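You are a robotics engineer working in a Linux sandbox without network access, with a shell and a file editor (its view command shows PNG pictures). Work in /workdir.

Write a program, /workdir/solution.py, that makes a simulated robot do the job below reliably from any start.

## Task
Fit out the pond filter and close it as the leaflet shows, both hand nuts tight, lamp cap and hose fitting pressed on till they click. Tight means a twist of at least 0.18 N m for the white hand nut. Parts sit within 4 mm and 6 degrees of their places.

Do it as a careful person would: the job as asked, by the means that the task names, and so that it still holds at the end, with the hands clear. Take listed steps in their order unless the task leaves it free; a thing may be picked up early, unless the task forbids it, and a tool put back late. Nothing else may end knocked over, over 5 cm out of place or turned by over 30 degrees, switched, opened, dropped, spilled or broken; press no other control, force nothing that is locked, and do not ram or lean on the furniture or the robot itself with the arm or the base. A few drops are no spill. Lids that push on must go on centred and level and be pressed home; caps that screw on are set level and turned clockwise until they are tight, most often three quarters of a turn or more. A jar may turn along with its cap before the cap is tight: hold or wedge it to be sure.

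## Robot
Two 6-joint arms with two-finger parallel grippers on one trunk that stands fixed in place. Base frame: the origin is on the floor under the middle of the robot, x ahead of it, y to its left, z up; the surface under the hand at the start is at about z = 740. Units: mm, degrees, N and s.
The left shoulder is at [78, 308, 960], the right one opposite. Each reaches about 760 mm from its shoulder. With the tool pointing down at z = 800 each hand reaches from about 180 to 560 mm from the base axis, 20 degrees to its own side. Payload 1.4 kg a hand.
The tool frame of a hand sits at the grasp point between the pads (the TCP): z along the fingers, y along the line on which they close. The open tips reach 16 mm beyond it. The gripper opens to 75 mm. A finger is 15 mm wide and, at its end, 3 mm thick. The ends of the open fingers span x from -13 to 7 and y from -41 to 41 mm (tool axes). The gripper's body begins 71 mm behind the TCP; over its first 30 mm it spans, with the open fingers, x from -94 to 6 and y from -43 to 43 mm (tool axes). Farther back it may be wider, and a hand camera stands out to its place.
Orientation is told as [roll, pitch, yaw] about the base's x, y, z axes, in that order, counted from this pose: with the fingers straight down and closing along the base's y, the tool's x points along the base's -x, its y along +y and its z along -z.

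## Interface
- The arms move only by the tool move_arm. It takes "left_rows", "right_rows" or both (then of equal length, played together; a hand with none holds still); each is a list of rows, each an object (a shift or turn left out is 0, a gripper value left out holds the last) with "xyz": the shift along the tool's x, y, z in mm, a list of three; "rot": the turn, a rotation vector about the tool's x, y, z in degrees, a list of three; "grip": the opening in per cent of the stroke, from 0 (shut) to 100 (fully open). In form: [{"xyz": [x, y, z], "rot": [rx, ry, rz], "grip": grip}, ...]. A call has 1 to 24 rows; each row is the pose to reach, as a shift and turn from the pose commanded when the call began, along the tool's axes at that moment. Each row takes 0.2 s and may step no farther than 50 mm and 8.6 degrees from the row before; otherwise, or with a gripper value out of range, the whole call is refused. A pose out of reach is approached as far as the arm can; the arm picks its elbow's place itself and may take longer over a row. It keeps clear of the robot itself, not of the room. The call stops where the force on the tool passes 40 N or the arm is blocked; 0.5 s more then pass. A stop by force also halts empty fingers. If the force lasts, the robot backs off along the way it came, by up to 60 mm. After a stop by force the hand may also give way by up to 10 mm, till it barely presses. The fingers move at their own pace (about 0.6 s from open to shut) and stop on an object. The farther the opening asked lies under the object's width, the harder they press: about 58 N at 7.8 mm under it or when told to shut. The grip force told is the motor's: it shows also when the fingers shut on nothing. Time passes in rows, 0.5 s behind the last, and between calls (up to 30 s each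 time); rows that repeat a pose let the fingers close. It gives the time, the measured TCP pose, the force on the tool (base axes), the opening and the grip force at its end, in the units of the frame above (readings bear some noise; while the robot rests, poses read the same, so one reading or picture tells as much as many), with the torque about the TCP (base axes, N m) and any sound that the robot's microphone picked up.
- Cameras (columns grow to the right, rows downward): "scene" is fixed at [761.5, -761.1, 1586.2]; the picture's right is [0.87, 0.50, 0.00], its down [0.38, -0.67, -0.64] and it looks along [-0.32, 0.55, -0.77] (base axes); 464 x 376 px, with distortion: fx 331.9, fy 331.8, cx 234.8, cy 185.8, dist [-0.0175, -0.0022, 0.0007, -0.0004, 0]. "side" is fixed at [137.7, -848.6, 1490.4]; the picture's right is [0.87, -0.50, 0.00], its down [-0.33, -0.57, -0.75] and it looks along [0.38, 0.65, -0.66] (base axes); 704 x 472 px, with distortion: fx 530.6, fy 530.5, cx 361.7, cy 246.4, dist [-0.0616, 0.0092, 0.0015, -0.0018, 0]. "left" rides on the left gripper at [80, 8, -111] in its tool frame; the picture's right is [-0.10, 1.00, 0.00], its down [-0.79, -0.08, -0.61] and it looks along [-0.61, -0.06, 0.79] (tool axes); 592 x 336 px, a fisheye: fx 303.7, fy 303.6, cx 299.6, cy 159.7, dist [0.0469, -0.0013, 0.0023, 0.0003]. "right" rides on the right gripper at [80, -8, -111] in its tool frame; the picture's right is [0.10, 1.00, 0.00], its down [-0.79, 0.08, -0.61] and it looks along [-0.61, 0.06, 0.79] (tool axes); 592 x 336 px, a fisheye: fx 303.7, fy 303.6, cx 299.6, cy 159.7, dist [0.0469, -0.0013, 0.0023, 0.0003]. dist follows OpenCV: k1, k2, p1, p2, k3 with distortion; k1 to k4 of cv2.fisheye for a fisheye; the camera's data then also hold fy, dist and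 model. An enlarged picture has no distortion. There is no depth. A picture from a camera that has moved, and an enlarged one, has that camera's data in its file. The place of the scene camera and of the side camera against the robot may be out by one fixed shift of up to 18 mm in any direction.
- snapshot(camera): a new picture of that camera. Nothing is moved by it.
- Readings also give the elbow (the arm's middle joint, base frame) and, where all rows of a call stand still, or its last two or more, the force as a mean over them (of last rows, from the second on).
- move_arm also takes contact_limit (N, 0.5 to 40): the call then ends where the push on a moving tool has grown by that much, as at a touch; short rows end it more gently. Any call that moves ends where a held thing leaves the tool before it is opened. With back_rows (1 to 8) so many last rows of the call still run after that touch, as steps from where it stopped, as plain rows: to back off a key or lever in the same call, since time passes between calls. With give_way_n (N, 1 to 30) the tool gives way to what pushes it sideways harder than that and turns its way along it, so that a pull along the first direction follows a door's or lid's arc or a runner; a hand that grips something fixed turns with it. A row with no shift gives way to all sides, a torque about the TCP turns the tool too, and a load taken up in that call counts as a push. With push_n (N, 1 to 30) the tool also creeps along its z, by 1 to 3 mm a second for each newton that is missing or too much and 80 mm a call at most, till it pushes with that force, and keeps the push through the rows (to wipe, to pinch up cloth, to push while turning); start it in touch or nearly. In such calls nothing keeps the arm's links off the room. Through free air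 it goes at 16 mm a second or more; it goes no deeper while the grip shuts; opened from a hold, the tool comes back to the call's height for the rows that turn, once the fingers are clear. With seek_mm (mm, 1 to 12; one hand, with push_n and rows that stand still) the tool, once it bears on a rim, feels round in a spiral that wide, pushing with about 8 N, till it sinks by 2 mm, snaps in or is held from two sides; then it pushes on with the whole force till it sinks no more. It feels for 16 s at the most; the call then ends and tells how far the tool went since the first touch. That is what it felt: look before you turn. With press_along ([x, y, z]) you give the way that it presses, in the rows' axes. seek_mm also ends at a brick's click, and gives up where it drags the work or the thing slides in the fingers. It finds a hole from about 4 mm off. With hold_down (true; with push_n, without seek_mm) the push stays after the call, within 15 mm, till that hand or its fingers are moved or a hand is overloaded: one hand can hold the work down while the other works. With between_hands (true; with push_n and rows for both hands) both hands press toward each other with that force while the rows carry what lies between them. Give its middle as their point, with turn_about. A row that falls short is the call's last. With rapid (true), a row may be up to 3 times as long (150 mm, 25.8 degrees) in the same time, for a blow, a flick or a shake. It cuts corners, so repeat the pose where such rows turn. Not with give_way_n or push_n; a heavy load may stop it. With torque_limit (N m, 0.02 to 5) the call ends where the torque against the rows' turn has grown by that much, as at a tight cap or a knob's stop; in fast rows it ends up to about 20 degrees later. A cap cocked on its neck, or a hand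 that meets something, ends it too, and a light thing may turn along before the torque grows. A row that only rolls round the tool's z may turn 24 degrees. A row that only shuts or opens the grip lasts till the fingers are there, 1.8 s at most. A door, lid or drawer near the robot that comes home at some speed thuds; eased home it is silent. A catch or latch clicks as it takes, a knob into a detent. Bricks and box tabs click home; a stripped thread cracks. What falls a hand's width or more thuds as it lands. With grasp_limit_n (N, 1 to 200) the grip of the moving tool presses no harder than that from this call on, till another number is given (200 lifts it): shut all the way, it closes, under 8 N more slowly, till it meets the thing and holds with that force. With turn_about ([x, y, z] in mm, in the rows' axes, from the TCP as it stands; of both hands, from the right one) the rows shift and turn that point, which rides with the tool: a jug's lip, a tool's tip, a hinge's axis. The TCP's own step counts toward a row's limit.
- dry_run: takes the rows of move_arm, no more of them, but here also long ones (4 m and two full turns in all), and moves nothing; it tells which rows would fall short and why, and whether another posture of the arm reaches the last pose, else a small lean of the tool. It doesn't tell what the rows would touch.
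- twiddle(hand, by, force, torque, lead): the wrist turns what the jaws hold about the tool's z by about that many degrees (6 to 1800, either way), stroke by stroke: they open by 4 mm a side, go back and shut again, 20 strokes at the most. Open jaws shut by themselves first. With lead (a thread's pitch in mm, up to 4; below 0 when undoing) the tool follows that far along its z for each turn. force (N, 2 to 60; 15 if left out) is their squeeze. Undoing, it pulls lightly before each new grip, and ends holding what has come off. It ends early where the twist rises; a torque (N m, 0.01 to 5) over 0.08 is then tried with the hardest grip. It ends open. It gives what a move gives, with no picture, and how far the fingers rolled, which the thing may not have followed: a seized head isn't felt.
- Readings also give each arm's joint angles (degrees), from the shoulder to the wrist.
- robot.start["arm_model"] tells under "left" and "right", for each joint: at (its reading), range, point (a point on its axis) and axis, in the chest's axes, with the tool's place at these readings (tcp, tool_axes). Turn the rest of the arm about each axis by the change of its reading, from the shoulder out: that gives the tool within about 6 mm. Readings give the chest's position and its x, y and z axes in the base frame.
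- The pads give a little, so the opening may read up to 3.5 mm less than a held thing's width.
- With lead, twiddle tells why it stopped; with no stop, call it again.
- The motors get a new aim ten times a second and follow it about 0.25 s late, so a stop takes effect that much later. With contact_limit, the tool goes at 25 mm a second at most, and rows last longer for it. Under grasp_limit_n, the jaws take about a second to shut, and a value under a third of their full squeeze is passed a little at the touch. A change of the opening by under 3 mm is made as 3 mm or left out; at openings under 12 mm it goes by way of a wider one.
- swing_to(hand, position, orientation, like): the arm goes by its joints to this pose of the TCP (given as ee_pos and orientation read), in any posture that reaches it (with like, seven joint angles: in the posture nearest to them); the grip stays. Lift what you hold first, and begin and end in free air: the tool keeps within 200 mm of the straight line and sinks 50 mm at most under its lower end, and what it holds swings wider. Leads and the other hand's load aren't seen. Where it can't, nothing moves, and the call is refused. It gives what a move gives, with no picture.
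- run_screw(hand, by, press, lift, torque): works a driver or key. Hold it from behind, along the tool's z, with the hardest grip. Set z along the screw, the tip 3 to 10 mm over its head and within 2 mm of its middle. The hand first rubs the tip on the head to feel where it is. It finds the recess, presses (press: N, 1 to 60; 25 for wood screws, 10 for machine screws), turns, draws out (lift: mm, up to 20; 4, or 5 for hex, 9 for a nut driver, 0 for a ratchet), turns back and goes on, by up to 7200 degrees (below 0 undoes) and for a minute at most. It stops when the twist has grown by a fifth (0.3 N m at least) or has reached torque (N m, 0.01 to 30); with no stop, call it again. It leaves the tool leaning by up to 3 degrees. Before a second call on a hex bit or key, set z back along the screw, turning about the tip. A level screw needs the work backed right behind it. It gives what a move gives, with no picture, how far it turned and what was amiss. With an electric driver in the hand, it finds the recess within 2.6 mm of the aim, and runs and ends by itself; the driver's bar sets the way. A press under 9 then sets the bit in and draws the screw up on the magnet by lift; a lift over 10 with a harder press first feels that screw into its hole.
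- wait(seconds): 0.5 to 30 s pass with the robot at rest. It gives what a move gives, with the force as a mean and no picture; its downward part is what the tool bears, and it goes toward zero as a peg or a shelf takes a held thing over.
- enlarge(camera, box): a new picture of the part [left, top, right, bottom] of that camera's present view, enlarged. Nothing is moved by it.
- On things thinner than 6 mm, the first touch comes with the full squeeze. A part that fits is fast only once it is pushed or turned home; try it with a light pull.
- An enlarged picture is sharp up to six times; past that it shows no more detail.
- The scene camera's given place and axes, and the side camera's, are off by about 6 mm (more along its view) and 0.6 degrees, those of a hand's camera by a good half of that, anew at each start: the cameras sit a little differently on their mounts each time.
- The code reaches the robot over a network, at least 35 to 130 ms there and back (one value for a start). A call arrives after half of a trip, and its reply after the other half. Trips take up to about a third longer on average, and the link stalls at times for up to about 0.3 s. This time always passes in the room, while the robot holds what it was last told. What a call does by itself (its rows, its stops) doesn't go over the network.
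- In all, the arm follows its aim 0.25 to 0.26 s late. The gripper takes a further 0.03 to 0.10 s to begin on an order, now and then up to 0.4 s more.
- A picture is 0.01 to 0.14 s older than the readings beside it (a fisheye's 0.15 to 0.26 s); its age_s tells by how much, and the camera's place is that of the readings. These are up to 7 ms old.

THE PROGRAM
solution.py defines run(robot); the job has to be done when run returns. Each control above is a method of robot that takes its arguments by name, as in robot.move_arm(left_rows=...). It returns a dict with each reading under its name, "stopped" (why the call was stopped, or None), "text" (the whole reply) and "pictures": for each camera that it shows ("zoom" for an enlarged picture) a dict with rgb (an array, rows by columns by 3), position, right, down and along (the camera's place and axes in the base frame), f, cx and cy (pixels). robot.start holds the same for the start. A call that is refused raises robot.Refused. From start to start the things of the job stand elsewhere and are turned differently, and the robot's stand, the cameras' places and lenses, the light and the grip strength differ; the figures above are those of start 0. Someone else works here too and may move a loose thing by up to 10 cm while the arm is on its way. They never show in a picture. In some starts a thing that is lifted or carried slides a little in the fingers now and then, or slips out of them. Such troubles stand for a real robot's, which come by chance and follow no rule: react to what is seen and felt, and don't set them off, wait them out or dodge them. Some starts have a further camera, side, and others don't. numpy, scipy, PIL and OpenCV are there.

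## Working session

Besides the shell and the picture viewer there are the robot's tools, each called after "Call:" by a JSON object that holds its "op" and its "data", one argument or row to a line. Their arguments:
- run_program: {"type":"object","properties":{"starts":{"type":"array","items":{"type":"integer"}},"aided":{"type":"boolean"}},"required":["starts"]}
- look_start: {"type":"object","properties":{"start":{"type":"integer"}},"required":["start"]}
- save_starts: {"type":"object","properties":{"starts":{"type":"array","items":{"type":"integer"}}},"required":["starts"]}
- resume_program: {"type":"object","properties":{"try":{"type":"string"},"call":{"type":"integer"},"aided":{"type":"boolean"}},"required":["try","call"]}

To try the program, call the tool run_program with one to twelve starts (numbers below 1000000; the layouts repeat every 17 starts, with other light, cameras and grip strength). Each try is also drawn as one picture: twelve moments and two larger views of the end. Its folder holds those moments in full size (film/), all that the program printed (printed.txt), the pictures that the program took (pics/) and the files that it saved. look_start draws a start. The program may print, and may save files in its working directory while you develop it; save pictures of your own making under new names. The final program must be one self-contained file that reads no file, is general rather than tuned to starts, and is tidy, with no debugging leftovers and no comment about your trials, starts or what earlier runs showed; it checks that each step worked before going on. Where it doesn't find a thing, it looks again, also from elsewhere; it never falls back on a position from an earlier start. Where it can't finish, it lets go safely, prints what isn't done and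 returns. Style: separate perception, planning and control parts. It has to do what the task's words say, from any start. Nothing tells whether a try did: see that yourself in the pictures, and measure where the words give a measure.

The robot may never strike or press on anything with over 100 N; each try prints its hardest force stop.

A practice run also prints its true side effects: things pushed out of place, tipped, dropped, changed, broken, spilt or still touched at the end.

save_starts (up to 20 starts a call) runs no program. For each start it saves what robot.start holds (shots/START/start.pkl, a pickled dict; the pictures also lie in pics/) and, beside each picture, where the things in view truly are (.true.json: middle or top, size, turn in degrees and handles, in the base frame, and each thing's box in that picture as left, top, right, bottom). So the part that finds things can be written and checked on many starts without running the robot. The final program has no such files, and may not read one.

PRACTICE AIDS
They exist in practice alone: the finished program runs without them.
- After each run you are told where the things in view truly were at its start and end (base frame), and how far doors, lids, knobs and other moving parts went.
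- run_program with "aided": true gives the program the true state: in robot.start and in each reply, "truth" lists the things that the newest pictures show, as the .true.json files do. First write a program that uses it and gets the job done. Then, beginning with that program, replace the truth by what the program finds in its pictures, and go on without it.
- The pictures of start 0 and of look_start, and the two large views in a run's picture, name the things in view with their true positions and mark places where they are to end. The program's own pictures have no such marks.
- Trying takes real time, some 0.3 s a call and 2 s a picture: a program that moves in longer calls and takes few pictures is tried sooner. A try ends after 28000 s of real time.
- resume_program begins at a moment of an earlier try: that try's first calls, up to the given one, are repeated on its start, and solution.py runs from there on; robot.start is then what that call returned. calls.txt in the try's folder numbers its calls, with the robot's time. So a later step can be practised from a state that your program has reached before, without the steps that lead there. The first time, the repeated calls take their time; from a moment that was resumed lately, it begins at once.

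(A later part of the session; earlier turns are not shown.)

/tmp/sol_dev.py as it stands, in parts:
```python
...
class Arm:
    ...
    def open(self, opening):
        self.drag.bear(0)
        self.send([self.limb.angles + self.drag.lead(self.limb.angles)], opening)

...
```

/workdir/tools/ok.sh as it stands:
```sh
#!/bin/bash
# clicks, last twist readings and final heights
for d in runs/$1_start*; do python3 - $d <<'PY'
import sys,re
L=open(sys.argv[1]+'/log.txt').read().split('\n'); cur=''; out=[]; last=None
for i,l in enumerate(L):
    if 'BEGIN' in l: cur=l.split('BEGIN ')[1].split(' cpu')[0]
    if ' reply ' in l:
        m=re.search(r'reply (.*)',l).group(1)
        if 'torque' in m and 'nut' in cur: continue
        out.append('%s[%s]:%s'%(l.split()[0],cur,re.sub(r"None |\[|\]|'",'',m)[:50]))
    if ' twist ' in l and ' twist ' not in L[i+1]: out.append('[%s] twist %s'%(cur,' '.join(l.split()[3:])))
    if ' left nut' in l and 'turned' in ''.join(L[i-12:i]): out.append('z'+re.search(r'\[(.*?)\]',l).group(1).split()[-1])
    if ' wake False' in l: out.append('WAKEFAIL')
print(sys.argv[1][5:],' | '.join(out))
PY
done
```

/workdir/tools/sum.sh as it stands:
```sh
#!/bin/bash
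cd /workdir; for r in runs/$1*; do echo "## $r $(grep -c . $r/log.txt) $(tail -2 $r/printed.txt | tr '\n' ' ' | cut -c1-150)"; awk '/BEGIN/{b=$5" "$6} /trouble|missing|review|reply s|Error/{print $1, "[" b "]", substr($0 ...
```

Call:
{"op": "run_program", "data": {
  "starts": [39,32,33,59,61,63,55,51,41]
}}

```text
start 39: the program ran to its end; ended at 2403 s after 1252 calls; force stops 0; side effects: none; picture: runs/038_start39/film.png
truly, at the start (base frame, mm): filter tank middle [420.0, 50.0, 804.0], turned -90.0 degrees; yellow divider middle [233.0, 17.0, 792.0], turned -9.0 degrees; white divider middle [277.0, 10.0, 792.0], turned -9.0 degrees; grey standpipe middle [343.0, 283.0, 784.0], turned -109.0 degrees; orange cartridge middle [526.0, 537.0, 786.0], turned -107.0 degrees; purple cartridge middle [235.0, 265.0, 786.0], turned -137.0 degrees; blue filter pad middle [499.0, 343.0, 787.0], turned -59.0 degrees; red filter pad middle [561.0, 123.0, 787.0], turned -168.0 degrees; green filter pad middle [405.0, 513.0, 787.0], turned -88.0 degrees; black filter brush middle [609.0, 432.0, 786.0], turned -51.0 degrees; black filter brush middle [236.0, 390.0, 786.0], turned 140.0 degrees; black filter brush middle [390.0, 384.0, 786.0], turned -164.0 degrees; green filter lid middle [410.0, -222.0, 755.0], turned 0.0 degrees; ultraviolet lamp middle [237.0, -95.0, 801.0], turned -99.0 degrees; white hand nut middle [392.0, -347.0, 749.0], turned -115.0 degrees; white hand nut middle [637.0, -291.0, 749.0], turned -148.0 degrees
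truly, at the end (base frame, mm): filter tank middle [422.0, 51.0, 804.0], turned -91.0 degrees; yellow divider middle [425.0, 114.0, 792.0], turned 89.0 degrees; white divider middle [421.0, 9.0, 792.0], turned -92.0 degrees; grey standpipe middle [420.0, -34.0, 792.0], turned 159.0 degrees; orange cartridge middle [376.0, -32.0, 794.0], turned -141.0 degrees; purple cartridge middle [466.0, -34.0, 794.0], turned 146.0 degrees; blue filter pad middle [425.0, 94.0, 795.0], turned -91.0 degrees; red filter pad middle [424.0, 63.0, 795.0], turned 89.0 degrees; green filter pad middle [422.0, 29.0, 795.0], turned -92.0 degrees; black filter brush middle [425.0, 145.0, 794.0], turned 32.0 degrees; black filter brush middle [469.0, 144.0, 794.0], turned 89.0 degrees; green filter lid middle [424.0, 50.0, 863.0], turned -91.0 degrees; ultraviolet lamp middle [422.0, -33.0, 826.0], turned -2.0 degrees; white hand nut middle [419.0, -91.0, 862.0], turned -81.0 degrees; white hand nut middle [426.0, 193.0, 862.0], turned -129.0 degrees; purple lamp cap middle [421.0, -34.0, 869.0], turned 121.0 degrees
The filter is fitted out and closed.
done 17 calls 1252 cpu 190

start 32: the program ran to its end; ended at 2739 s after 1253 calls; force stops 0; side effects: none; picture: runs/038_start32/film.png
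truly, at the start (base frame, mm): filter tank middle [414.0, -80.0, 804.0], turned -91.0 degrees; yellow divider middle [227.0, -40.0, 792.0], turned -4.0 degrees; white divider middle [271.0, -43.0, 792.0], turned -4.0 degrees; grey standpipe middle [325.0, 127.0, 784.0], turned 135.0 degrees; orange cartridge middle [497.0, 307.0, 786.0], turned -169.0 degrees; purple cartridge middle [343.0, 373.0, 786.0], turned -56.0 degrees; blue filter pad middle [322.0, 205.0, 787.0], turned 96.0 degrees; red filter pad middle [450.0, 105.0, 787.0], turned -90.0 degrees; green filter pad middle [435.0, 151.0, 787.0], turned 93.0 degrees; black filter brush middle [645.0, 333.0, 786.0], turned 58.0 degrees; black filter brush middle [251.0, 88.0, 786.0], turned 129.0 degrees; black filter brush middle [214.0, 311.0, 786.0], turned 145.0 degrees; green filter lid middle [331.0, -366.0, 755.0], turned -8.0 degrees; ultraviolet lamp middle [240.0, -151.0, 801.0], turned -94.0 degrees; white hand nut middle [543.0, -177.0, 749.0], turned -18.0 degrees; white hand nut middle [340.0, -566.0, 749.0], turned -71.0 degrees
truly, at the end (base frame, mm): filter tank middle [413.0, -80.0, 804.0], turned -91.0 degrees; yellow divider middle [414.0, -16.0, 792.0], turned -91.0 degrees; white divider middle [413.0, -121.0, 792.0], turned -91.0 degrees; grey standpipe middle [412.0, -164.0, 792.0], turned 133.0 degrees; orange cartridge middle [367.0, -163.0, 794.0], turned 58.0 degrees; purple cartridge middle [457.0, -164.0, 794.0], turned -85.0 degrees; blue filter pad middle [415.0, -36.0, 795.0], turned 89.0 degrees; red filter pad middle [415.0, -68.0, 795.0], turned -91.0 degrees; green filter pad middle [414.0, -101.0, 795.0], turned 89.0 degrees; black filter brush middle [415.0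, 15.0, 794.0], turned 73.0 degrees; black filter brush middle [459.0, 14.0, 794.0], turned 175.0 degrees; black filter brush middle [369.0, 15.0, 794.0], turned 101.0 degrees; green filter lid middle [412.0, -80.0, 863.0], turned -91.0 degrees; ultraviolet lamp middle [412.0, -164.0, 826.0], turned 126.0 degrees; white hand nut middle [415.0, 62.0, 862.0], turned -89.0 degrees; white hand nut middle [411.0, -222.0, 862.0], turned -39.0 degrees
The filter is fitted out and closed.
done 17 calls 1253 cpu 405

start 33: the program ran to its end; ended at 2399 s after 1232 calls; force stops 0; side effects: none; picture: runs/038_start33/film.png
truly, at the start (base frame, mm): filter tank middle [466.0, -63.0, 804.0], turned -93.0 degrees; yellow divider middle [252.0, -13.0, 792.0], turned -9.0 degrees; white divider middle [296.0, -20.0, 792.0], turned -9.0 degrees; grey standpipe middle [603.0, 65.0, 784.0], turned -6.0 degrees; orange cartridge middle [457.0, 486.0, 786.0], turned 90.0 degrees; purple cartridge middle [521.0, 395.0, 786.0], turned 4.0 degrees; blue filter pad middle [422.0, 317.0, 787.0], turned -85.0 degrees; red filter pad middle [530.0, 183.0, 787.0], turned -109.0 degrees; green filter pad middle [399.0, 182.0, 787.0], turned 11.0 degrees; black filter brush middle [274.0, 129.0, 786.0], turned 33.0 degrees; black filter brush middle [663.0, 310.0, 786.0], turned 1.0 degrees; black filter brush middle [242.0, 264.0, 786.0], turned 150.0 degrees; green filter lid middle [433.0, -324.0, 755.0], turned -1.0 degrees; ultraviolet lamp middle [256.0, -125.0, 801.0], turned -99.0 degrees; white hand nut middle [555.0, -447.0, 749.0], turned 53.0 degrees; white hand nut middle [485.0, -491.0, 749.0], turned 94.0 degrees
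truly, at the end (base frame, mm): filter tank middle [466.0, -63.0, 804.0], turned -94.0 degrees; yellow divider middle [470.0, 1.0, 792.0], turned -94.0 degrees; white divider middle [462.0, -104.0, 792.0], turned -94.0 degrees; grey standpipe middle [460.0, -147.0, 792.0], turned -143.0 degrees; orange cartridge middle [415.0, -143.0, 794.0], turned 55.0 degrees; purple cartridge middle [505.0, -149.0, 794.0], turned -105.0 degrees; blue filter pad middle [469.0, -19.0, 795.0], turned -94.0 degrees; red filter pad middle [468.0, -52.0, 795.0], turned -94.0 degrees; green filter pad middle [466.0, -83.0, 795.0], turned -94.0 degrees; black filter brush middle [517.0, 29.0, 794.0], turned 14.0 degrees; black filter brush middle [427.0, 35.0, 794.0], turned -5.0 degrees; black filter brush middle [472.0, 32.0, 794.0], turned -170.0 degrees; green filter lid middle [465.0, -62.0, 863.0], turned -94.0 degrees; ultraviolet lamp middle [460.0, -146.0, 826.0], turned -3.0 degrees; white hand nut middle [456.0, -204.0, 862.0], turned -45.0 degrees; white hand nut middle [475.0, 79.0, 862.0], turned 141.0 degrees
The filter is fitted out and closed.
done 17 calls 1232 cpu 210

start 59: the program ran to its end; ended at 2675 s after 1368 calls; force stops 0; side effects: none; picture: runs/038_start59/film.png
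truly, at the start (base frame, mm): filter tank middle [523.0, 46.0, 804.0], turned 93.0 degrees; yellow divider middle [305.0, 106.0, 792.0], turned -23.0 degrees; white divider middle [345.0, 89.0, 792.0], turned -23.0 degrees; grey standpipe middle [362.0, 379.0, 784.0], turned -32.0 degrees; orange cartridge middle [446.0, 320.0, 786.0], turned -163.0 degrees; purple cartridge middle [364.0, 258.0, 786.0], turned 41.0 degrees; blue filter pad middle [549.0, 368.0, 787.0], turned 173.0 degrees; red filter pad middle [305.0, 435.0, 787.0], turned -86.0 degrees; green filter pad middle [612.0, 245.0, 787.0], turned -98.0 degrees; black filter brush middle [424.0, 464.0, 786.0], turned -51.0 degrees; black filter brush middle [623.0, 369.0, 786.0], turned -175.0 degrees; black filter brush middle [687.0, 426.0, 786.0], turned 156.0 degrees; green filter lid middle [401.0, -300.0, 755.0], turned 2.0 degrees; ultraviolet lamp middle [282.0, -4.0, 801.0], turned -113.0 degrees; white hand nut middle [469.0, -159.0, 749.0], turned 16.0 degrees; white hand nut middle [619.0, -419.0, 749.0], turned -166.0 degrees
truly, at the end (base frame, mm): filter tank middle [533.0, 43.0, 804.0], turned 98.0 degrees; yellow divider middle [541.0, -21.0, 792.0], turned -82.0 degrees; white divider middle [529.0, 84.0, 792.0], turned 98.0 degrees; grey standpipe middle [522.0, 126.0, 792.0], turned -99.0 degrees; orange cartridge middle [566.0, 133.0, 794.0], turned -157.0 degrees; purple cartridge middle [477.0, 121.0, 794.0], turned 48.0 degrees; blue filter pad middle [540.0, -1.0, 795.0], turned 98.0 degrees; red filter pad middle [535.0, 33.0, 795.0], turned -82.0 degrees; green filter pad middle [530.0, 65.0, 795.0], turned -82.0 degrees; black filter brush middle [502.0, -57.0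, 794.0], turned 180.0 degrees; black filter brush middle [591.0, -45.0, 794.0], turned 178.0 degrees; black filter brush middle [546.0, -51.0, 794.0], turned 145.0 degrees; green filter lid middle [533.0, 43.0, 863.0], turned 98.0 degrees; ultraviolet lamp middle [522.0, 126.0, 826.0], turned -37.0 degrees; white hand nut middle [513.0, 184.0, 862.0], turned -162.0 degrees; white hand nut middle [553.0, -97.0, 862.0], turned 175.0 degrees
The filter is fitted out and closed.
done 17 calls 1368 cpu 227

start 61: the program ran to its end; ended at 2362 s after 1213 calls; force stops 0; side effects: none; picture: runs/038_start61/film.png
truly, at the start (base frame, mm): filter tank middle [410.0, -86.0, 804.0], turned -91.0 degrees; yellow divider middle [236.0, -8.0, 792.0], turned -3.0 degrees; white divider middle [280.0, -10.0, 792.0], turned -3.0 degrees; grey standpipe middle [595.0, 189.0, 784.0], turned 157.0 degrees; orange cartridge middle [206.0, 366.0, 786.0], turned 56.0 degrees; purple cartridge middle [415.0, 375.0, 786.0], turned 169.0 degrees; blue filter pad middle [541.0, 327.0, 787.0], turned 48.0 degrees; red filter pad middle [561.0, 45.0, 787.0], turned -171.0 degrees; green filter pad middle [479.0, 192.0, 787.0], turned -106.0 degrees; black filter brush middle [575.0, -184.0, 786.0], turned -165.0 degrees; black filter brush middle [336.0, 259.0, 786.0], turned -172.0 degrees; black filter brush middle [308.0, 167.0, 786.0], turned 174.0 degrees; green filter lid middle [435.0, -363.0, 755.0], turned 2.0 degrees; ultraviolet lamp middle [250.0, -119.0, 801.0], turned -93.0 degrees; white hand nut middle [309.0, -590.0, 749.0], turned -2.0 degrees; white hand nut middle [288.0, -532.0, 749.0], turned 115.0 degrees
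truly, at the end (base frame, mm): filter tank middle [410.0, -85.0, 804.0], turned -91.0 degrees; yellow divider middle [412.0, -22.0, 792.0], turned -91.0 degrees; white divider middle [411.0, -126.0, 792.0], turned -91.0 degrees; grey standpipe middle [409.0, -170.0, 792.0], turned 124.0 degrees; orange cartridge middle [364.0, -169.0, 794.0], turned 68.0 degrees; purple cartridge middle [454.0, -169.0, 794.0], turned -119.0 degrees; blue filter pad middle [410.0, -41.0, 795.0], turned 89.0 degrees; red filter pad middle [411.0, -74.0, 795.0], turned 89.0 degrees; green filter pad middle [411.0, -106.0, 795.0], turned 89.0 degrees; black filter brush middle [412.0, 10.0, 794.0], turned 178.0 degrees; black filter brush middle [457.0, 9.0, 794.0], turned -160.0 degrees; black filter brush middle [366.0, 11.0, 794.0], turned -158.0 degrees; green filter lid middle [411.0, -85.0, 863.0], turned -91.0 degrees; ultraviolet lamp middle [409.0, -169.0, 826.0], turned -121.0 degrees; white hand nut middle [408.0, -227.0, 862.0], turned 50.0 degrees; white hand nut middle [412.0, 57.0, 862.0], turned -173.0 degrees
The filter is fitted out and closed.
done 17 calls 1213 cpu 219

start 63: the program ran to its end; ended at 2832 s after 1381 calls; force stops 0; side effects: none; picture: runs/038_start63/film.png
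truly, at the start (base frame, mm): filter tank middle [454.0, 83.0, 804.0], turned -88.0 degrees; yellow divider middle [255.0, 87.0, 792.0], turned 17.0 degrees; white divider middle [297.0, 100.0, 792.0], turned 17.0 degrees; grey standpipe middle [366.0, 632.0, 784.0], turned -160.0 degrees; orange cartridge middle [503.0, 309.0, 786.0], turned 138.0 degrees; purple cartridge middle [435.0, 483.0, 786.0], turned -92.0 degrees; blue filter pad middle [592.0, 511.0, 787.0], turned -33.0 degrees; red filter pad middle [304.0, 318.0, 787.0], turned 57.0 degrees; green filter pad middle [619.0, 159.0, 787.0], turned -10.0 degrees; black filter brush middle [617.0, 321.0, 786.0], turned -99.0 degrees; black filter brush middle [268.0, 423.0, 786.0], turned -105.0 degrees; black filter brush middle [302.0, 525.0, 786.0], turned -109.0 degrees; green filter lid middle [453.0, -192.0, 755.0], turned -6.0 degrees; ultraviolet lamp middle [308.0, -12.0, 801.0], turned -73.0 degrees; white hand nut middle [216.0, -320.0, 749.0], turned 74.0 degrees; white hand nut middle [475.0, -404.0, 749.0], turned -115.0 degrees
truly, at the end (base frame, mm): filter tank middle [453.0, 82.0, 804.0], turned -88.0 degrees; yellow divider middle [450.0, 146.0, 792.0], turned 92.0 degrees; white divider middle [454.0, 41.0, 792.0], turned 92.0 degrees; grey standpipe middle [456.0, -2.0, 792.0], turned 96.0 degrees; orange cartridge middle [411.0, -3.0, 794.0], turned 140.0 degrees; purple cartridge middle [501.0, 0.0, 794.0], turned -120.0 degrees; blue filter pad middle [451.0, 127.0, 795.0], turned -88.0 degrees; red filter pad middle [452.0, 95.0, 795.0], turned 92.0 degrees; green filter pad middle [453.0, 61.0, 795.0], turned -88.0 degrees; black filter brush middle [405.0, 176.0, 794.0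], turned -98.0 degrees; black filter brush middle [495.0, 179.0, 794.0], turned -133.0 degrees; black filter brush middle [450.0, 177.0, 794.0], turned -153.0 degrees; green filter lid middle [454.0, 81.0, 863.0], turned -88.0 degrees; ultraviolet lamp middle [457.0, -3.0, 826.0], turned -57.0 degrees; white hand nut middle [449.0, 224.0, 862.0], turned 96.0 degrees; white hand nut middle [458.0, -59.0, 862.0], turned 4.0 degrees
The filter is fitted out and closed.
done 17 calls 1381 cpu 298

start 55: the program ran to its end; ended at 2286 s after 1182 calls; force stops 0; side effects: none; picture: runs/038_start55/film.png
truly, at the start (base frame, mm): filter tank middle [458.0, 36.0, 804.0], turned -86.0 degrees; yellow divider middle [262.0, 44.0, 792.0], turned -1.0 degrees; white divider middle [306.0, 43.0, 792.0], turned -1.0 degrees; grey standpipe middle [582.0, 45.0, 784.0], turned 109.0 degrees; orange cartridge middle [568.0, 268.0, 786.0], turned 80.0 degrees; purple cartridge middle [736.0, 430.0, 786.0], turned 41.0 degrees; blue filter pad middle [298.0, 432.0, 787.0], turned 23.0 degrees; red filter pad middle [441.0, 263.0, 787.0], turned -65.0 degrees; green filter pad middle [436.0, 523.0, 787.0], turned 23.0 degrees; black filter brush middle [637.0, 378.0, 786.0], turned -2.0 degrees; black filter brush middle [258.0, 180.0, 786.0], turned 85.0 degrees; black filter brush middle [430.0, 358.0, 786.0], turned -18.0 degrees; green filter lid middle [460.0, -222.0, 755.0], turned 0.0 degrees; ultraviolet lamp middle [280.0, -67.0, 801.0], turned -91.0 degrees; white hand nut middle [474.0, -351.0, 749.0], turned -85.0 degrees; white hand nut middle [690.0, -384.0, 749.0], turned 73.0 degrees
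truly, at the end (base frame, mm): filter tank middle [458.0, 36.0, 804.0], turned -87.0 degrees; yellow divider middle [455.0, 100.0, 792.0], turned 93.0 degrees; white divider middle [460.0, -5.0, 792.0], turned -87.0 degrees; grey standpipe middle [463.0, -48.0, 792.0], turned 67.0 degrees; orange cartridge middle [418.0, -50.0, 794.0], turned 83.0 degrees; purple cartridge middle [508.0, -45.0, 794.0], turned -106.0 degrees; blue filter pad middle [455.0, 81.0, 795.0], turned -87.0 degrees; red filter pad middle [457.0, 48.0, 795.0], turned -87.0 degrees; green filter pad middle [459.0, 15.0, 795.0], turned -87.0 degrees; black filter brush middle [453.0, 131.0, 794.0], turned 16.0 degrees; black filter brush middle [498.0, 134.0, 794.0], turned 117.0 degrees; black filter brush middle [408.0, 129.0, 794.0], turned -16.0 degrees; green filter lid middle [458.0, 36.0, 863.0], turned -87.0 degrees; ultraviolet lamp middle [463.0, -47.0, 826.0], turned -71.0 degrees; white hand nut middle [466.0, -106.0, 862.0], turned 12.0 degrees; white hand nut middle [450.0, 178.0, 862.0], turned 101.0 degrees
The filter is fitted out and closed.
done 17 calls 1182 cpu 205

start 51: the program ran to its end; ended at 2928 s after 1558 calls; force stops 0; side effects: none; picture: runs/038_start51/film.png
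truly, at the start (base frame, mm): filter tank middle [516.0, -55.0, 804.0], turned -108.0 degrees; yellow divider middle [269.0, 13.0, 792.0], turned 17.0 degrees; white divider middle [311.0, 26.0, 792.0], turned 17.0 degrees; grey standpipe middle [496.0, 177.0, 784.0], turned 92.0 degrees; orange cartridge middle [392.0, 269.0, 786.0], turned -172.0 degrees; purple cartridge middle [364.0, 446.0, 786.0], turned -68.0 degrees; blue filter pad middle [673.0, 272.0, 787.0], turned 38.0 degrees; red filter pad middle [321.0, 204.0, 787.0], turned 13.0 degrees; green filter pad middle [522.0, 237.0, 787.0], turned -98.0 degrees; black filter brush middle [359.0, 355.0, 786.0], turned -10.0 degrees; black filter brush middle [546.0, 425.0, 786.0], turned 0.0 degrees; black filter brush middle [486.0, 302.0, 786.0], turned 152.0 degrees; green filter lid middle [432.0, -351.0, 755.0], turned 2.0 degrees; ultraviolet lamp middle [321.0, -86.0, 801.0], turned -73.0 degrees; white hand nut middle [411.0, -510.0, 749.0], turned 23.0 degrees; white hand nut middle [479.0, -477.0, 749.0], turned 146.0 degrees
truly, at the end (base frame, mm): filter tank middle [515.0, -54.0, 804.0], turned -107.0 degrees; yellow divider middle [534.0, 6.0, 792.0], turned 73.0 degrees; white divider middle [503.0, -93.0, 792.0], turned -107.0 degrees; grey standpipe middle [491.0, -135.0, 792.0], turned 60.0 degrees; orange cartridge middle [447.0, -122.0, 794.0], turned 95.0 degrees; purple cartridge middle [533.0, -149.0, 794.0], turned 169.0 degrees; blue filter pad middle [528.0, -13.0, 795.0], turned 73.0 degrees; red filter pad middle [519.0, -44.0, 795.0], turned -107.0 degrees; green filter pad middle [508.0, -75.0, 795.0], turned -107.0 degrees; black filter brush middle [544.0, 36.0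, 794.0], turned -44.0 degrees; black filter brush middle [501.0, 49.0, 794.0], turned -34.0 degrees; black filter brush middle [587.0, 23.0, 794.0], turned 150.0 degrees; green filter lid middle [515.0, -55.0, 863.0], turned -107.0 degrees; ultraviolet lamp middle [490.0, -135.0, 826.0], turned -62.0 degrees; white hand nut middle [473.0, -190.0, 862.0], turned 130.0 degrees; white hand nut middle [558.0, 81.0, 862.0], turned 169.0 degrees
The filter is fitted out and closed.
done 17 calls 1558 cpu 219

start 41: the program ran to its end; ended at 2194 s after 1074 calls; force stops 0; side effects: none; picture: runs/038_start41/film.png
truly, at the start (base frame, mm): filter tank middle [409.0, 46.0, 804.0], turned -87.0 degrees; yellow divider middle [212.0, 75.0, 792.0], turned -7.0 degrees; white divider middle [256.0, 70.0, 792.0], turned -7.0 degrees; grey standpipe middle [512.0, 274.0, 784.0], turned 79.0 degrees; orange cartridge middle [648.0, 380.0, 786.0], turned -154.0 degrees; purple cartridge middle [639.0, 288.0, 786.0], turned -18.0 degrees; blue filter pad middle [231.0, 318.0, 787.0], turned 3.0 degrees; red filter pad middle [546.0, 446.0, 787.0], turned 10.0 degrees; green filter pad middle [403.0, 495.0, 787.0], turned 104.0 degrees; black filter brush middle [421.0, 261.0, 786.0], turned -35.0 degrees; black filter brush middle [348.0, 262.0, 786.0], turned -92.0 degrees; black filter brush middle [363.0, 361.0, 786.0], turned -86.0 degrees; green filter lid middle [410.0, -272.0, 755.0], turned 0.0 degrees; ultraviolet lamp middle [218.0, -37.0, 801.0], turned -97.0 degrees; white hand nut middle [477.0, -428.0, 749.0], turned 66.0 degrees; white hand nut middle [230.0, -409.0, 749.0], turned 118.0 degrees
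truly, at the end (base frame, mm): filter tank middle [409.0, 46.0, 804.0], turned -87.0 degrees; yellow divider middle [407.0, 110.0, 792.0], turned 93.0 degrees; white divider middle [412.0, 5.0, 792.0], turned -87.0 degrees; orange cartridge middle [369.0, -40.0, 794.0], turned 103.0 degrees; purple cartridge middle [459.0, -35.0, 794.0], turned -30.0 degrees; blue filter pad middle [406.0, 91.0, 795.0], turned -87.0 degrees; red filter pad middle [409.0, 58.0, 795.0], turned -87.0 degrees; green filter pad middle [411.0, 25.0, 795.0], turned 93.0 degrees; black filter brush middle [359.0, 139.0, 794.0], turned -33.0 degrees; black filter brush middle [449.0, 143.0, 794.0], turned -164.0 degrees; black filter brush middle [404.0, 142.0, 794.0], turned -174.0 degrees; green filter lid middle [409.0, 45.0, 863.0], turned -87.0 degrees; ultraviolet lamp middle [413.0, -39.0, 826.0], turned -26.0 degrees; white hand nut middle [402.0, 188.0, 862.0], turned 101.0 degrees; white hand nut middle [416.0, -95.0, 862.0], turned 178.0 degrees; purple lamp cap middle [413.0, -38.0, 869.0], turned -168.0 degrees
The filter is fitted out and closed.
done 17 calls 1074 cpu 178
```

```bash
cd /workdir; tools/sum.sh 038 110 10 | cut -c1-170; tools/ok.sh 038 | cut -c1-420
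```

```text
## runs/038_start32 1220 The filter is fitted out and closed. done 17 calls 1253 cpu 405 
430 [purple cartridge] reply stopped in row 6 (left hand): the held thing left the tool; the commanded pose is now the measured one [
430 [purple cartridge] trouble stopped in row 6 (left hand): the held thing left the tool; the commanded pose is now the measured one
437 [purple cartridge] review [] [] [np.float64(0.85), np.float64(0.15), np.float64(0.17), np.float64(0.14), np.float64(0.35)] [[  1.
567 [lid cpu] trouble the hose fitting is not where it was
573 [lid cpu] review [] [] [np.float64(0.57), np.float64(0.25), np.float64(0.26), np.float64(0.24), np.float64(0.2), np.floa
579 [lid cpu] trouble the hose fitting is not where it was
585 [lid cpu] review [] [] [np.float64(0.23), np.float64(0.56), np.float64(0.23), np.float64(0.24), np.float64(0.19), np.flo
589 [lid cpu] trouble the hose fitting is not where it was
595 [lid cpu] review [] [] [np.float64(0.57), np.float64(0.25), np.float64(0.23), np.float64(0.25), np.float64(0.21), np.flo
601 [lid cpu] trouble the hose fitting is not where it was
## runs/038_start33 1241 The filter is fitted out and closed. done 17 calls 1232 cpu 210 
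35 [yellow divider] reply stopped in row 5 (right hand): the held thing left the tool; the commanded pose is now the measured one 
35 [yellow divider] trouble stopped in row 5 (right hand): the held thing left the tool; the commanded pose is now the measured on
43 [yellow divider] review [] [np.float64(0.89), 0.05] [np.float64(0.06), np.float64(0.07), np.float64(0.59), np.float64(0.07), np
## runs/038_start39 1269 The filter is fitted out and closed. done 17 calls 1252 cpu 190 
83 [white divider] reply stopped in row 5 (right hand): the held thing left the tool; the commanded pose is now the measured one 
83 [white divider] trouble stopped in row 5 (right hand): the held thing left the tool; the commanded pose is now the measured on
90 [white divider] review [] [np.float64(0.84), np.float64(0.07)] [np.float64(0.42), np.float64(0.19), np.float64(0.19), np.float
332 [red pad] trouble the fingers don't get to the red pad
337 [red pad] review [] [np.float64(0.09)] [np.float64(0.86), np.float64(0.84), np.float64(0.61), np.float64(0.03), np.float
## runs/038_start41 1075 The filter is fitted out and closed. done 17 calls 1074 cpu 178 
## runs/038_start51 1584 The filter is fitted out and closed. done 17 calls 1558 cpu 219 
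24 [] missing ['nut 2']
1412 [hose fitting] trouble the hose fitting is not where it was
1418 [hose fitting] review [] [0.05] [np.float64(0.77), np.float64(0.35), np.float64(0.23), np.float64(0.19), np.float64(0.21), np
## runs/038_start55 1205 The filter is fitted out and closed. done 17 calls 1182 cpu 205 
409 [purple cartridge] trouble the purple cartridge can't be seen in the hand
422 [purple cartridge] review [] [] [np.float64(0.88), np.float64(0.18), np.float64(0.08), np.float64(0.17), np.float64(0.16), np.flo
## runs/038_start59 1423 The filter is fitted out and closed. done 17 calls 1368 cpu 227 
200 [brush 2] trouble the brush 2 is caught on the way down
740 [nut 1] trouble the fingers don't get to the nut 1
746 [nut 1] review ['leaflet', 'hose fitting', 'nut 2'] [] [np.float64(0.82), np.float64(0.13), np.float64(0.16), np.float
1171 [lamp cpu] trouble the lamp does not go in
1239 [hose fitting] trouble the hose fitting is not where it was
1243 [hose fitting] review [] [np.float64(0.05)] [np.float64(0.58), np.float64(0.27), np.float64(0.24), np.float64(0.31), np.float
## runs/038_start61 1233 The filter is fitted out and closed. done 17 calls 1213 cpu 219 
195 [brush 3] trouble the brush 3 is not where it was
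200 [brush 3] review [] [np.float64(0.05)] [np.float64(0.76), np.float64(0.14), np.float64(0.38), np.float64(0.37), np.float
871 [nut 2] trouble the nut 2 is not where it was
875 [nut 2] review [] [0.05] [np.float64(0.91), np.float64(0.69), np.float64(0.42), np.float64(0.43), np.float64(0.46), np
## runs/038_start63 1314 The filter is fitted out and closed. done 17 calls 1381 cpu 298 
24 [] missing ['hose fitting']
175 [brush 2] trouble the fingers don't get to the brush 2
180 [brush 2] review ['hose fitting'] [0.05] [np.float64(0.79), np.float64(0.35), np.float64(0.16), np.float64(0.4), np.floa
505 [lid cpu] trouble the hose fitting is not where it was
512 [lid cpu] review [] [] [np.float64(0.34), np.float64(0.4), np.float64(0.13), np.float64(0.21), np.float64(0.22), np.floa
525 [lid cpu] review [] [] [np.float64(0.57), np.float64(0.33), np.float64(0.27), np.float64(0.26), np.float64(0.11)] [[  0.
529 [lid cpu] trouble the hose fitting is not where it was
536 [lid cpu] review [] [] [np.float64(0.35), np.float64(0.39), np.float64(0.24), np.float64(0.28), np.float64(0.12)] [[  0.
549 [lid cpu] review [] [] [np.float64(0.54), np.float64(0.29), np.float64(0.26), np.float64(0.2), np.float64(0.11)] [[  0.1
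553 [lid cpu] trouble the hose fitting is not where it was
038_start32 430[purple cartridge]:stopped in row 6 (left hand): the held thing left  | [nut 1] twist 4.5 1.31 484.72 | z2.4 | [nut 2] twist 4.5 1.6 465.5 | z3.1 | 1206[hose fitting]:heard: snap | 1245[lamp cap]:heard: snap
038_start33 35[yellow divider]:stopped in row 5 (right hand): the held thing left | [nut 1] twist 6.0 3.83 512.82 | z-1.5 | [nut 2] twist 4.5 1.18 563.13 | z2.8 | 1188[hose fitting]:heard: snap | 1224[lamp cap]:heard: snap
038_start39 83[white divider]:stopped in row 5 (right hand): the held thing left | [nut 1] twist 10.5 8.4 467.9 | z2.4 | [nut 2] twist 25.5 25.45 98.13 | [nut 2] twist 25.5 25.56 29.33 | [nut 2] twist 25.5 25.35 37.61 | [nut 2] twist 9.0 6.61 450.18 | z2.8 | 1208[hose fitting]:heard: snap | 1244[lamp cap]:heard: snap
038_start41 [nut 1] twist 6.0 3.14 459.35 | z1.7 | [nut 2] twist 19.5 16.56 486.05 | z3.8 | 1033[hose fitting]:heard: snap | 1066[lamp cap]:heard: snap
038_start51 [nut 1] twist 25.5 25.05 145.07 | [nut 1] twist 25.5 25.0 108.37 | [nut 1] twist 25.5 25.13 129.55 | [nut 1] twist 25.5 24.49 108.45 | [nut 1] twist 25.5 24.95 119.4 | [nut 1] twist 25.5 25.15 115.64 | [nut 1] twist 4.5 2.37 484.78 | z1.6 | [nut 2] twist 25.5 -335.19 170.28 | [nut 2] twist 4.5 2.06 452.0 | z3.3 | 1478[hose fitting]:heard: snap | 1549[lamp cap]:heard: snap
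038_start55 [nut 1] twist 7.5 4.48 468.43 | z1.5 | [nut 2] twist 6.0 3.33 525.25 | z1.7 | 1133[hose fitting]:heard: snap | 1174[lamp cap]:heard: snap
038_start59 [nut 1] twist 13.5 11.12 495.16 | z2.3 | [nut 2] twist 3.0 0.78 474.46 | z1.8 | 1293[hose fitting]:heard: snap | 1359[lamp cap]:heard: snap
038_start61 [nut 1] twist 25.5 25.73 80.02 | [nut 1] twist 13.5 10.8 454.08 | z2.3 | [nut 2] twist 4.5 1.41 552.05 | z3.2 | 1166[hose fitting]:heard: snap | 1205[lamp cap]:heard: snap
038_start63 [nut 1] twist 18.0 14.97 482.98 | z2.4 | [nut 2] twist 13.5 10.54 497.29 | z1.9 | 1241[hose fitting]:heard: snap | 1372[lamp cap]:heard: snap
```

```bash
cd /workdir; ls runs/038_start63/film | head -30; python3 -c "
from PIL import Image
print(Image.open('runs/038_start63/film.png').size)"; cat tools/mont.py
```

```text
00_0s.png
01_82s.png
02_163s.png
03_258s.png
04_399s.png
05_619s.png
06_960s.png
07_1194s.png
08_1470s.png
09_1814s.png
10_2354s.png
11_2832s.png
(1280, 1000)
import sys, cv2, numpy as np
def mont(files, cols, scale=1.0, out='view/m.png', labels=None):
    ims=[cv2.imread(f) if isinstance(f,str) else f for f in files]
    ims=[cv2.resize(i,None,fx=scale,fy=scale,interpolation=cv2.INTER_CUBIC if scale>1 else cv2.INTER_AREA) for i in ims]
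    h=max(i.shape[0] for i in ims); w=max(i.shape[1] for i in ims)
    rows=(len(ims)+cols-1)//cols
    M=np.zeros((rows*h,cols*w,3),np.uint8)
    for k,i in enumerate(ims):
        r,c=divmod(k,cols); M[r*h:r*h+i.shape[0],c*w:c*w+i.shape[1]]=i
        lab=labels[k] if labels else (files[k] if isinstance(files[k],str) else str(k))
        cv2.putText(M,lab[-40:],(c*w+3,r*h+12),cv2.FONT_HERSHEY_SIMPLEX,0.42,(0,255,255),1)
    cv2.imwrite(out,M)
if __name__=='__main__':
    mont(sys.argv[4:],int(sys.argv[2]),float(sys.argv[3]),sys.argv[1])
```

View /workdir/runs/038_start63/film.png

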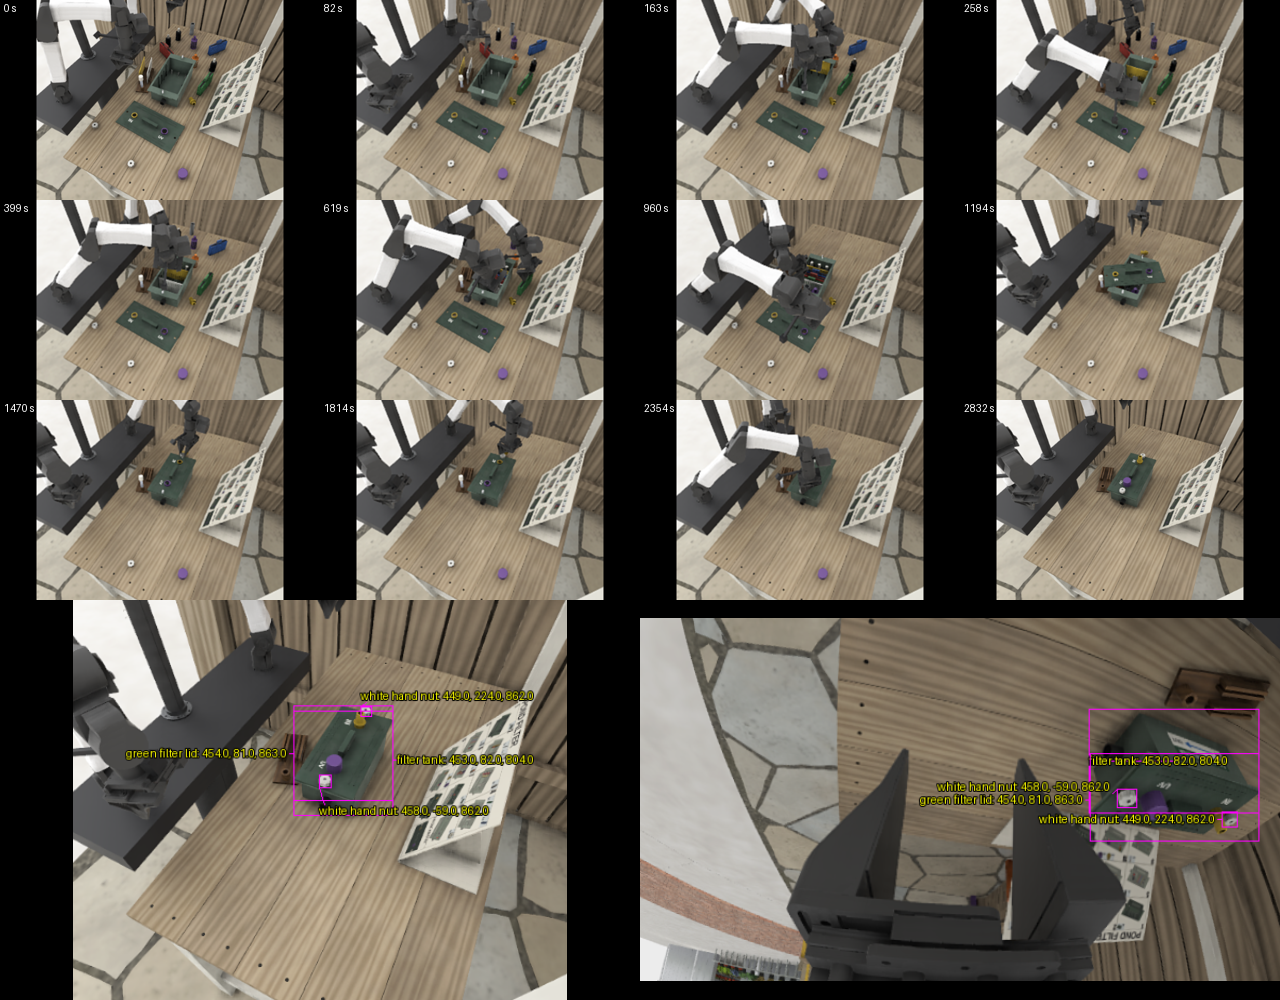

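```bash
cd /workdir; cat tools/lg.sh; tools/lg.sh 038_start63 498 640 170 | sed 's/np.float64//g' | grep -v "settle\|^ *\[" | head -70
```

```text
#!/bin/bash
# lg.sh run from to : compact log
awk -v a=${2:-0} -v b=${3:-99999} '$1+0>=a && $1+0<=b && $1 ~ /^[0-9]+$/' /workdir/runs/$1/log.txt | awk '{ if ($3=="settle") {n++; last=$0; next} if (n) {sub(/settle/,"settle x" n,last); print last; n=0} print }' | sed -e 's/np.float64//g; s/array//g; s/  */ /g' | cut -c1-${4:-170}
 500 890 track l tank sup 0.98 mer 0.98 n 509 [ 0.4 -0.5 0.1] [-0. -0. -0.2]
 500 890 track l orange cartridge sup 0.85 mer 0.84 n 100 [-0.3 0.2 -0.2] [ 0.2 0.3 -0. ]
 501 890 track r tank sup 0.93 mer 0.93 n 417 [0.1 0.2 0.1] [ 0. -0. 0.]
 501 890 track r orange cartridge sup 1.00 mer 1.00 n 24 [0.2 0.6 1. ] [ 1.7 -0.3 0. ]
 501 890 left orange cartridge [-1.1 0. 2.2] [0. 1.8 0.1] sd [0.6 0.7 0.4] [0.4 0.4 1.3] grip 
 501 890 == BEGIN lid cpu 105
 501 890 leg ([('left', ([315., 217., 760.]), 42), ('left', ([240., -92., 740.]), 60)], (35.4)) Style(reserve=0.55, gap=6, cramped=True, swivel=-0.47123889803846897)
 505 913 track l hose fitting sup 0.47 mer 0.45 n 270 [ 1.7 0.5 -0.1] [ 1.9 -0.5 0.4]
 505 913 trouble the hose fitting is not where it was
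 512 931 review [] [] [(0.34), (0.4), (0.13), (0.21), (0.22), (0.12)] [[ 0.1 -0.9 -0.5 608.5]
 525 963 review [] [] [(0.57), (0.33), (0.27), (0.26), (0.11)] [[ 0.1 -0.9 -0.3 608.5]
 525 963 leg ([('left', ([315., 217., 760.]), 42), ('left', ([240., -92., 740.]), 60)], (34.1)) Style(reserve=0.55, gap=6, cramped=True, swivel=-0.47123889803846897)
 529 989 track l hose fitting sup 0.36 mer 0.36 n 265 [2.3 0.8 5.1] [-0.8 -0.2 0. ]
 529 989 trouble the hose fitting is not where it was
 536 1007 review [] [] [(0.35), (0.39), (0.24), (0.28), (0.12)] [[ 0.2 -0.6 -0.7 616.6]
 549 1038 review [] [] [(0.54), (0.29), (0.26), (0.2), (0.11)] [[ 0.1 -0.9 -0.3 610.6]
 549 1038 leg ([('left', ([315., 217., 760.]), 42), ('left', ([240., -92., 740.]), 60)], (37.2)) Style(reserve=0.55, gap=6, cramped=True, swivel=-0.47123889803846897)
 553 1062 track l hose fitting sup 0.34 mer 0.34 n 277 [0.2 0.8 4.3] [-0.8 -0.3 -0. ]
 553 1062 trouble the hose fitting is not where it was
 559 1075 review [] [] [(0.39), (0.67), (0.29), (0.34), (0.19), (0.16)] [[ 0.2 -0.5 -0.8 623.8]
 559 1075 leg ([('left', ([408., 411., 760.]), 42), ('left', ([240., -92., 740.]), 60)], (39.4)) Style(reserve=0.55, gap=6, cramped=True, swivel=-0.47123889803846897)
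 562 1094 track l hose fitting sup 0.49 mer 0.48 n 273 [1.5 8.8 0.7] [ 0.8 -0.6 0.2]
 564 1097 track l hose fitting sup 0.53 mer 0.44 n 274 [-0.6 -0. 0.1] [-0.1 -0.2 -0. ]
 567 1101 track l hose fitting sup 0.55 mer 0.44 n 268 [ 0.3 1.8 -0.4] [ 0.3 -0.1 0.1]
 570 1106 shut 29.9 34
 572 1109 relocate [0.3 0.4 0.3 0.3 0.1 0.1 0.1 0.1 0.1 0.1 0.1 0.1 0.1 0.3 0.4 0.3 0.1 0.1 0.1 0.1 0.1 0.1 0.3 0.4 0.3 0.1 0.2 0.1 0.1 0.1 0.2 0.1 0.1] [-1.8 -7. 3.9 -0.
 572 1109 trouble the hose fitting can't be seen in the hand
 575 1118 relocate [0.4 0.6 0.6 0.3 0.1 0.1 0.1 0.1 0.1 0.1 0.3 0.2 0.1 0.6 0.6 0.6 0.1 0.1 0.1 0.1 0.1 0.1 0.6 0.6 0.6 0.1 0.1 0.1 0.1 0.1 0.1 0.2 0.1] [-1.7 -7.2 3.3 -0
 575 1118 track l hose fitting sup 0.65 mer 0.60 n 260 [-0.1 -0. 0.1] [-0. -0.1 -0.1]
 575 1118 leg ([('left', ([434., 386., 760.]), 40), ('left', ([424., 296., 740.]), 52), ('left', ([240., -92., 740.]), 8)], (34.7)) Style(reserve=1, gap=5, cramped=False,
 578 1132 track l hose fitting sup 0.78 mer 0.78 n 259 [ 0.1 0. -0. ] [ 0. -0.1 0. ]
 578 1132 inspect hose fitting [-44.7 2. -13.2] [0.1 0.3 0. ] sd [1.6 1.5 2.1] [0.3 0.4 5.4] grip [ 0. -0. 0.1 0.1 0.1 0. ]
 582 1140 press 2.0 [ 0.5 0.7 1.3 10. -70. -50. ] [415.1 385.4 763.1]
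 583 1141 seated -1.87
 587 1146 track l hose fitting sup 0.83 mer 0.83 n 273 [2.7 1.8 0.2] [ 1. -0.8 0.4]
 587 1146 left hose fitting [ 1.2 2.6 -3.3] [ 1.3 -0.2 0.3] sd [0.7 1.5 1.3] [0.3 0.2 0.7] grip 
 587 1146 leg ([('right', ([456., 77., 848.]), 22), ('left', ([456., 77., 848.]), 8)], (13.0)) Style(reserve=1, gap=5, cramped=False, swivel=0)
 590 1151 track r lid sup 0.98 mer 0.98 n 339 [1.7 0.5 1. ] [ 0.1 -0.3 0. ]
 592 1154 track r lid sup 0.96 mer 0.96 n 338 [ 0.5 -0.6 -0.1] [-0.2 -0.1 -0.2]
 594 1156 track r lid sup 0.92 mer 0.92 n 338 [-0.1 0.1 -0.1] [-0. -0. 0.]
 597 1161 shut 15.8 15
 601 1175 track r tank sup 0.99 mer 0.99 n 72 [-4.5 0.5 4.4] [ 0.1 0.9 -0.3]
 601 1175 track r lid sup 0.88 mer 0.88 n 305 [ 0.6 0. -0.1] [-0.1 -0.5 0.1]
 602 1175 track l tank sup 0.82 mer 0.82 n 165 [ 0.3 -0.2 -1. ] [-0.1 0. -0.1]
 602 1175 track l lid sup 0.89 mer 0.89 n 595 [ 1. 0.8 -0.2] [-0.2 0. 0.1]
 602 1175 inspect lid [-5.5 0.7 10. ] [-1.1 2.6 0.8] sd [0.2 0.2 0.2] [0.1 0.1 0.1] grip [ 0.9 0.1 1.4 0.1 -0.4 -0.2]
 605 1182 press 2.0 [ 2.4 2.2 3.1 -160. 220. 20. ] [450.1 74.6 875.3]
 606 1183 seated 3.22
 610 1188 track r tank sup 0.93 mer 0.93 n 112 [-2. -1.4 0.6] [-0.2 0.4 -0.1]
 610 1188 track r lid sup 0.92 mer 0.92 n 334 [ 0.8 -0.8 0.9] [ 0.2 -0.1 -0. ]
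 610 1188 track r lid sup 0.92 mer 0.92 n 336 [ 0. -0. 0.1] [ 0.1 -0. -0. ]
 611 1188 track l tank sup 0.85 mer 0.85 n 174 [-0.2 0.2 -0.1] [-0. 0. 0.]
 611 1188 track l lid sup 0.90 mer 0.90 n 611 [0.1 0.5 0.1] [-0.2 0.1 0. ]
 611 1188 track l lid sup 0.90 mer 0.90 n 608 [0. 0.1 0.1] [-0.1 0.1 -0.1]
 611 1188 left lid [-0.3 0.2 0.9] [ 0. -0. -0.1] sd [0.2 0.4 0.3] [0.1 0.1 0.2] grip 
 611 1188 leg ([('left', ([455., 76., 848.]), 8)], (5.6)) Style(reserve=1, gap=5, cramped=False, swivel=0)
 615 1202 track l tank sup 0.97 mer 0.97 n 159 [-0.8 -0.1 -0. ] [-0.1 0. 0. ]
 615 1202 track l lid sup 0.94 mer 0.94 n 427 [-0.1 0.1 0.1] [-0. -0. 0.]
 616 1202 track l lid sup 0.92 mer 0.92 n 322 [0.4 0.3 0. ] [-0.3 0.1 -0.1]
 618 1205 track l lid sup 0.90 mer 0.90 n 354 [-0.3 0.3 -0.1] [-0.1 0.1 -0.1]
 620 1207 track l lid sup 0.88 mer 0.88 n 345 [ 0.5 -0.2 -0.4] [0.7 0.1 0.2]
 624 1214 shut 15.8 15
 629 1228 track l lid sup 0.91 mer 0.91 n 300 [-0.7 -0.2 0.1] [0.6 0.1 0.1]
 630 1228 track r tank sup 0.94 mer 0.94 n 457 [-1.1 -0.8 2.7] [-0.2 0.6 -0.2]
 630 1228 track r lid sup 0.90 mer 0.90 n 552 [-0.6 0.5 -0.3] [-0.3 0.2 -0.1]
 630 1228 inspect lid [ 0.1 -1.3 33.7] [0.3 0.3 0.1] sd [0.3 0.5 0.4] [0.1 0.1 0.1] grip [-0.2 -0.3 -0.2 -0.6 0.2 -0. ]
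 632 1231 track l lid sup 0.90 mer 0.90 n 301 [-0. -0.1 -0.1] [ 0.1 -0.1 0. ]
 633 1231 track r tank sup 0.94 mer 0.94 n 448 [-0.3 -0.2 0.2] [-0. 0. 0.1]
 633 1231 track r lid sup 0.89 mer 0.89 n 552 [ 0.4 -0. 0.4] [-0.1 0.1 -0.1]
 633 1231 inspect lid [ 1.3 -0.4 27.8] [ 0.3 -0. 0. ] sd [0.3 0.4 0.3] [0.1 0.1 0.1] grip [-0.1 -0.3 -0.2 -0.6 0.1 -0. ]
```

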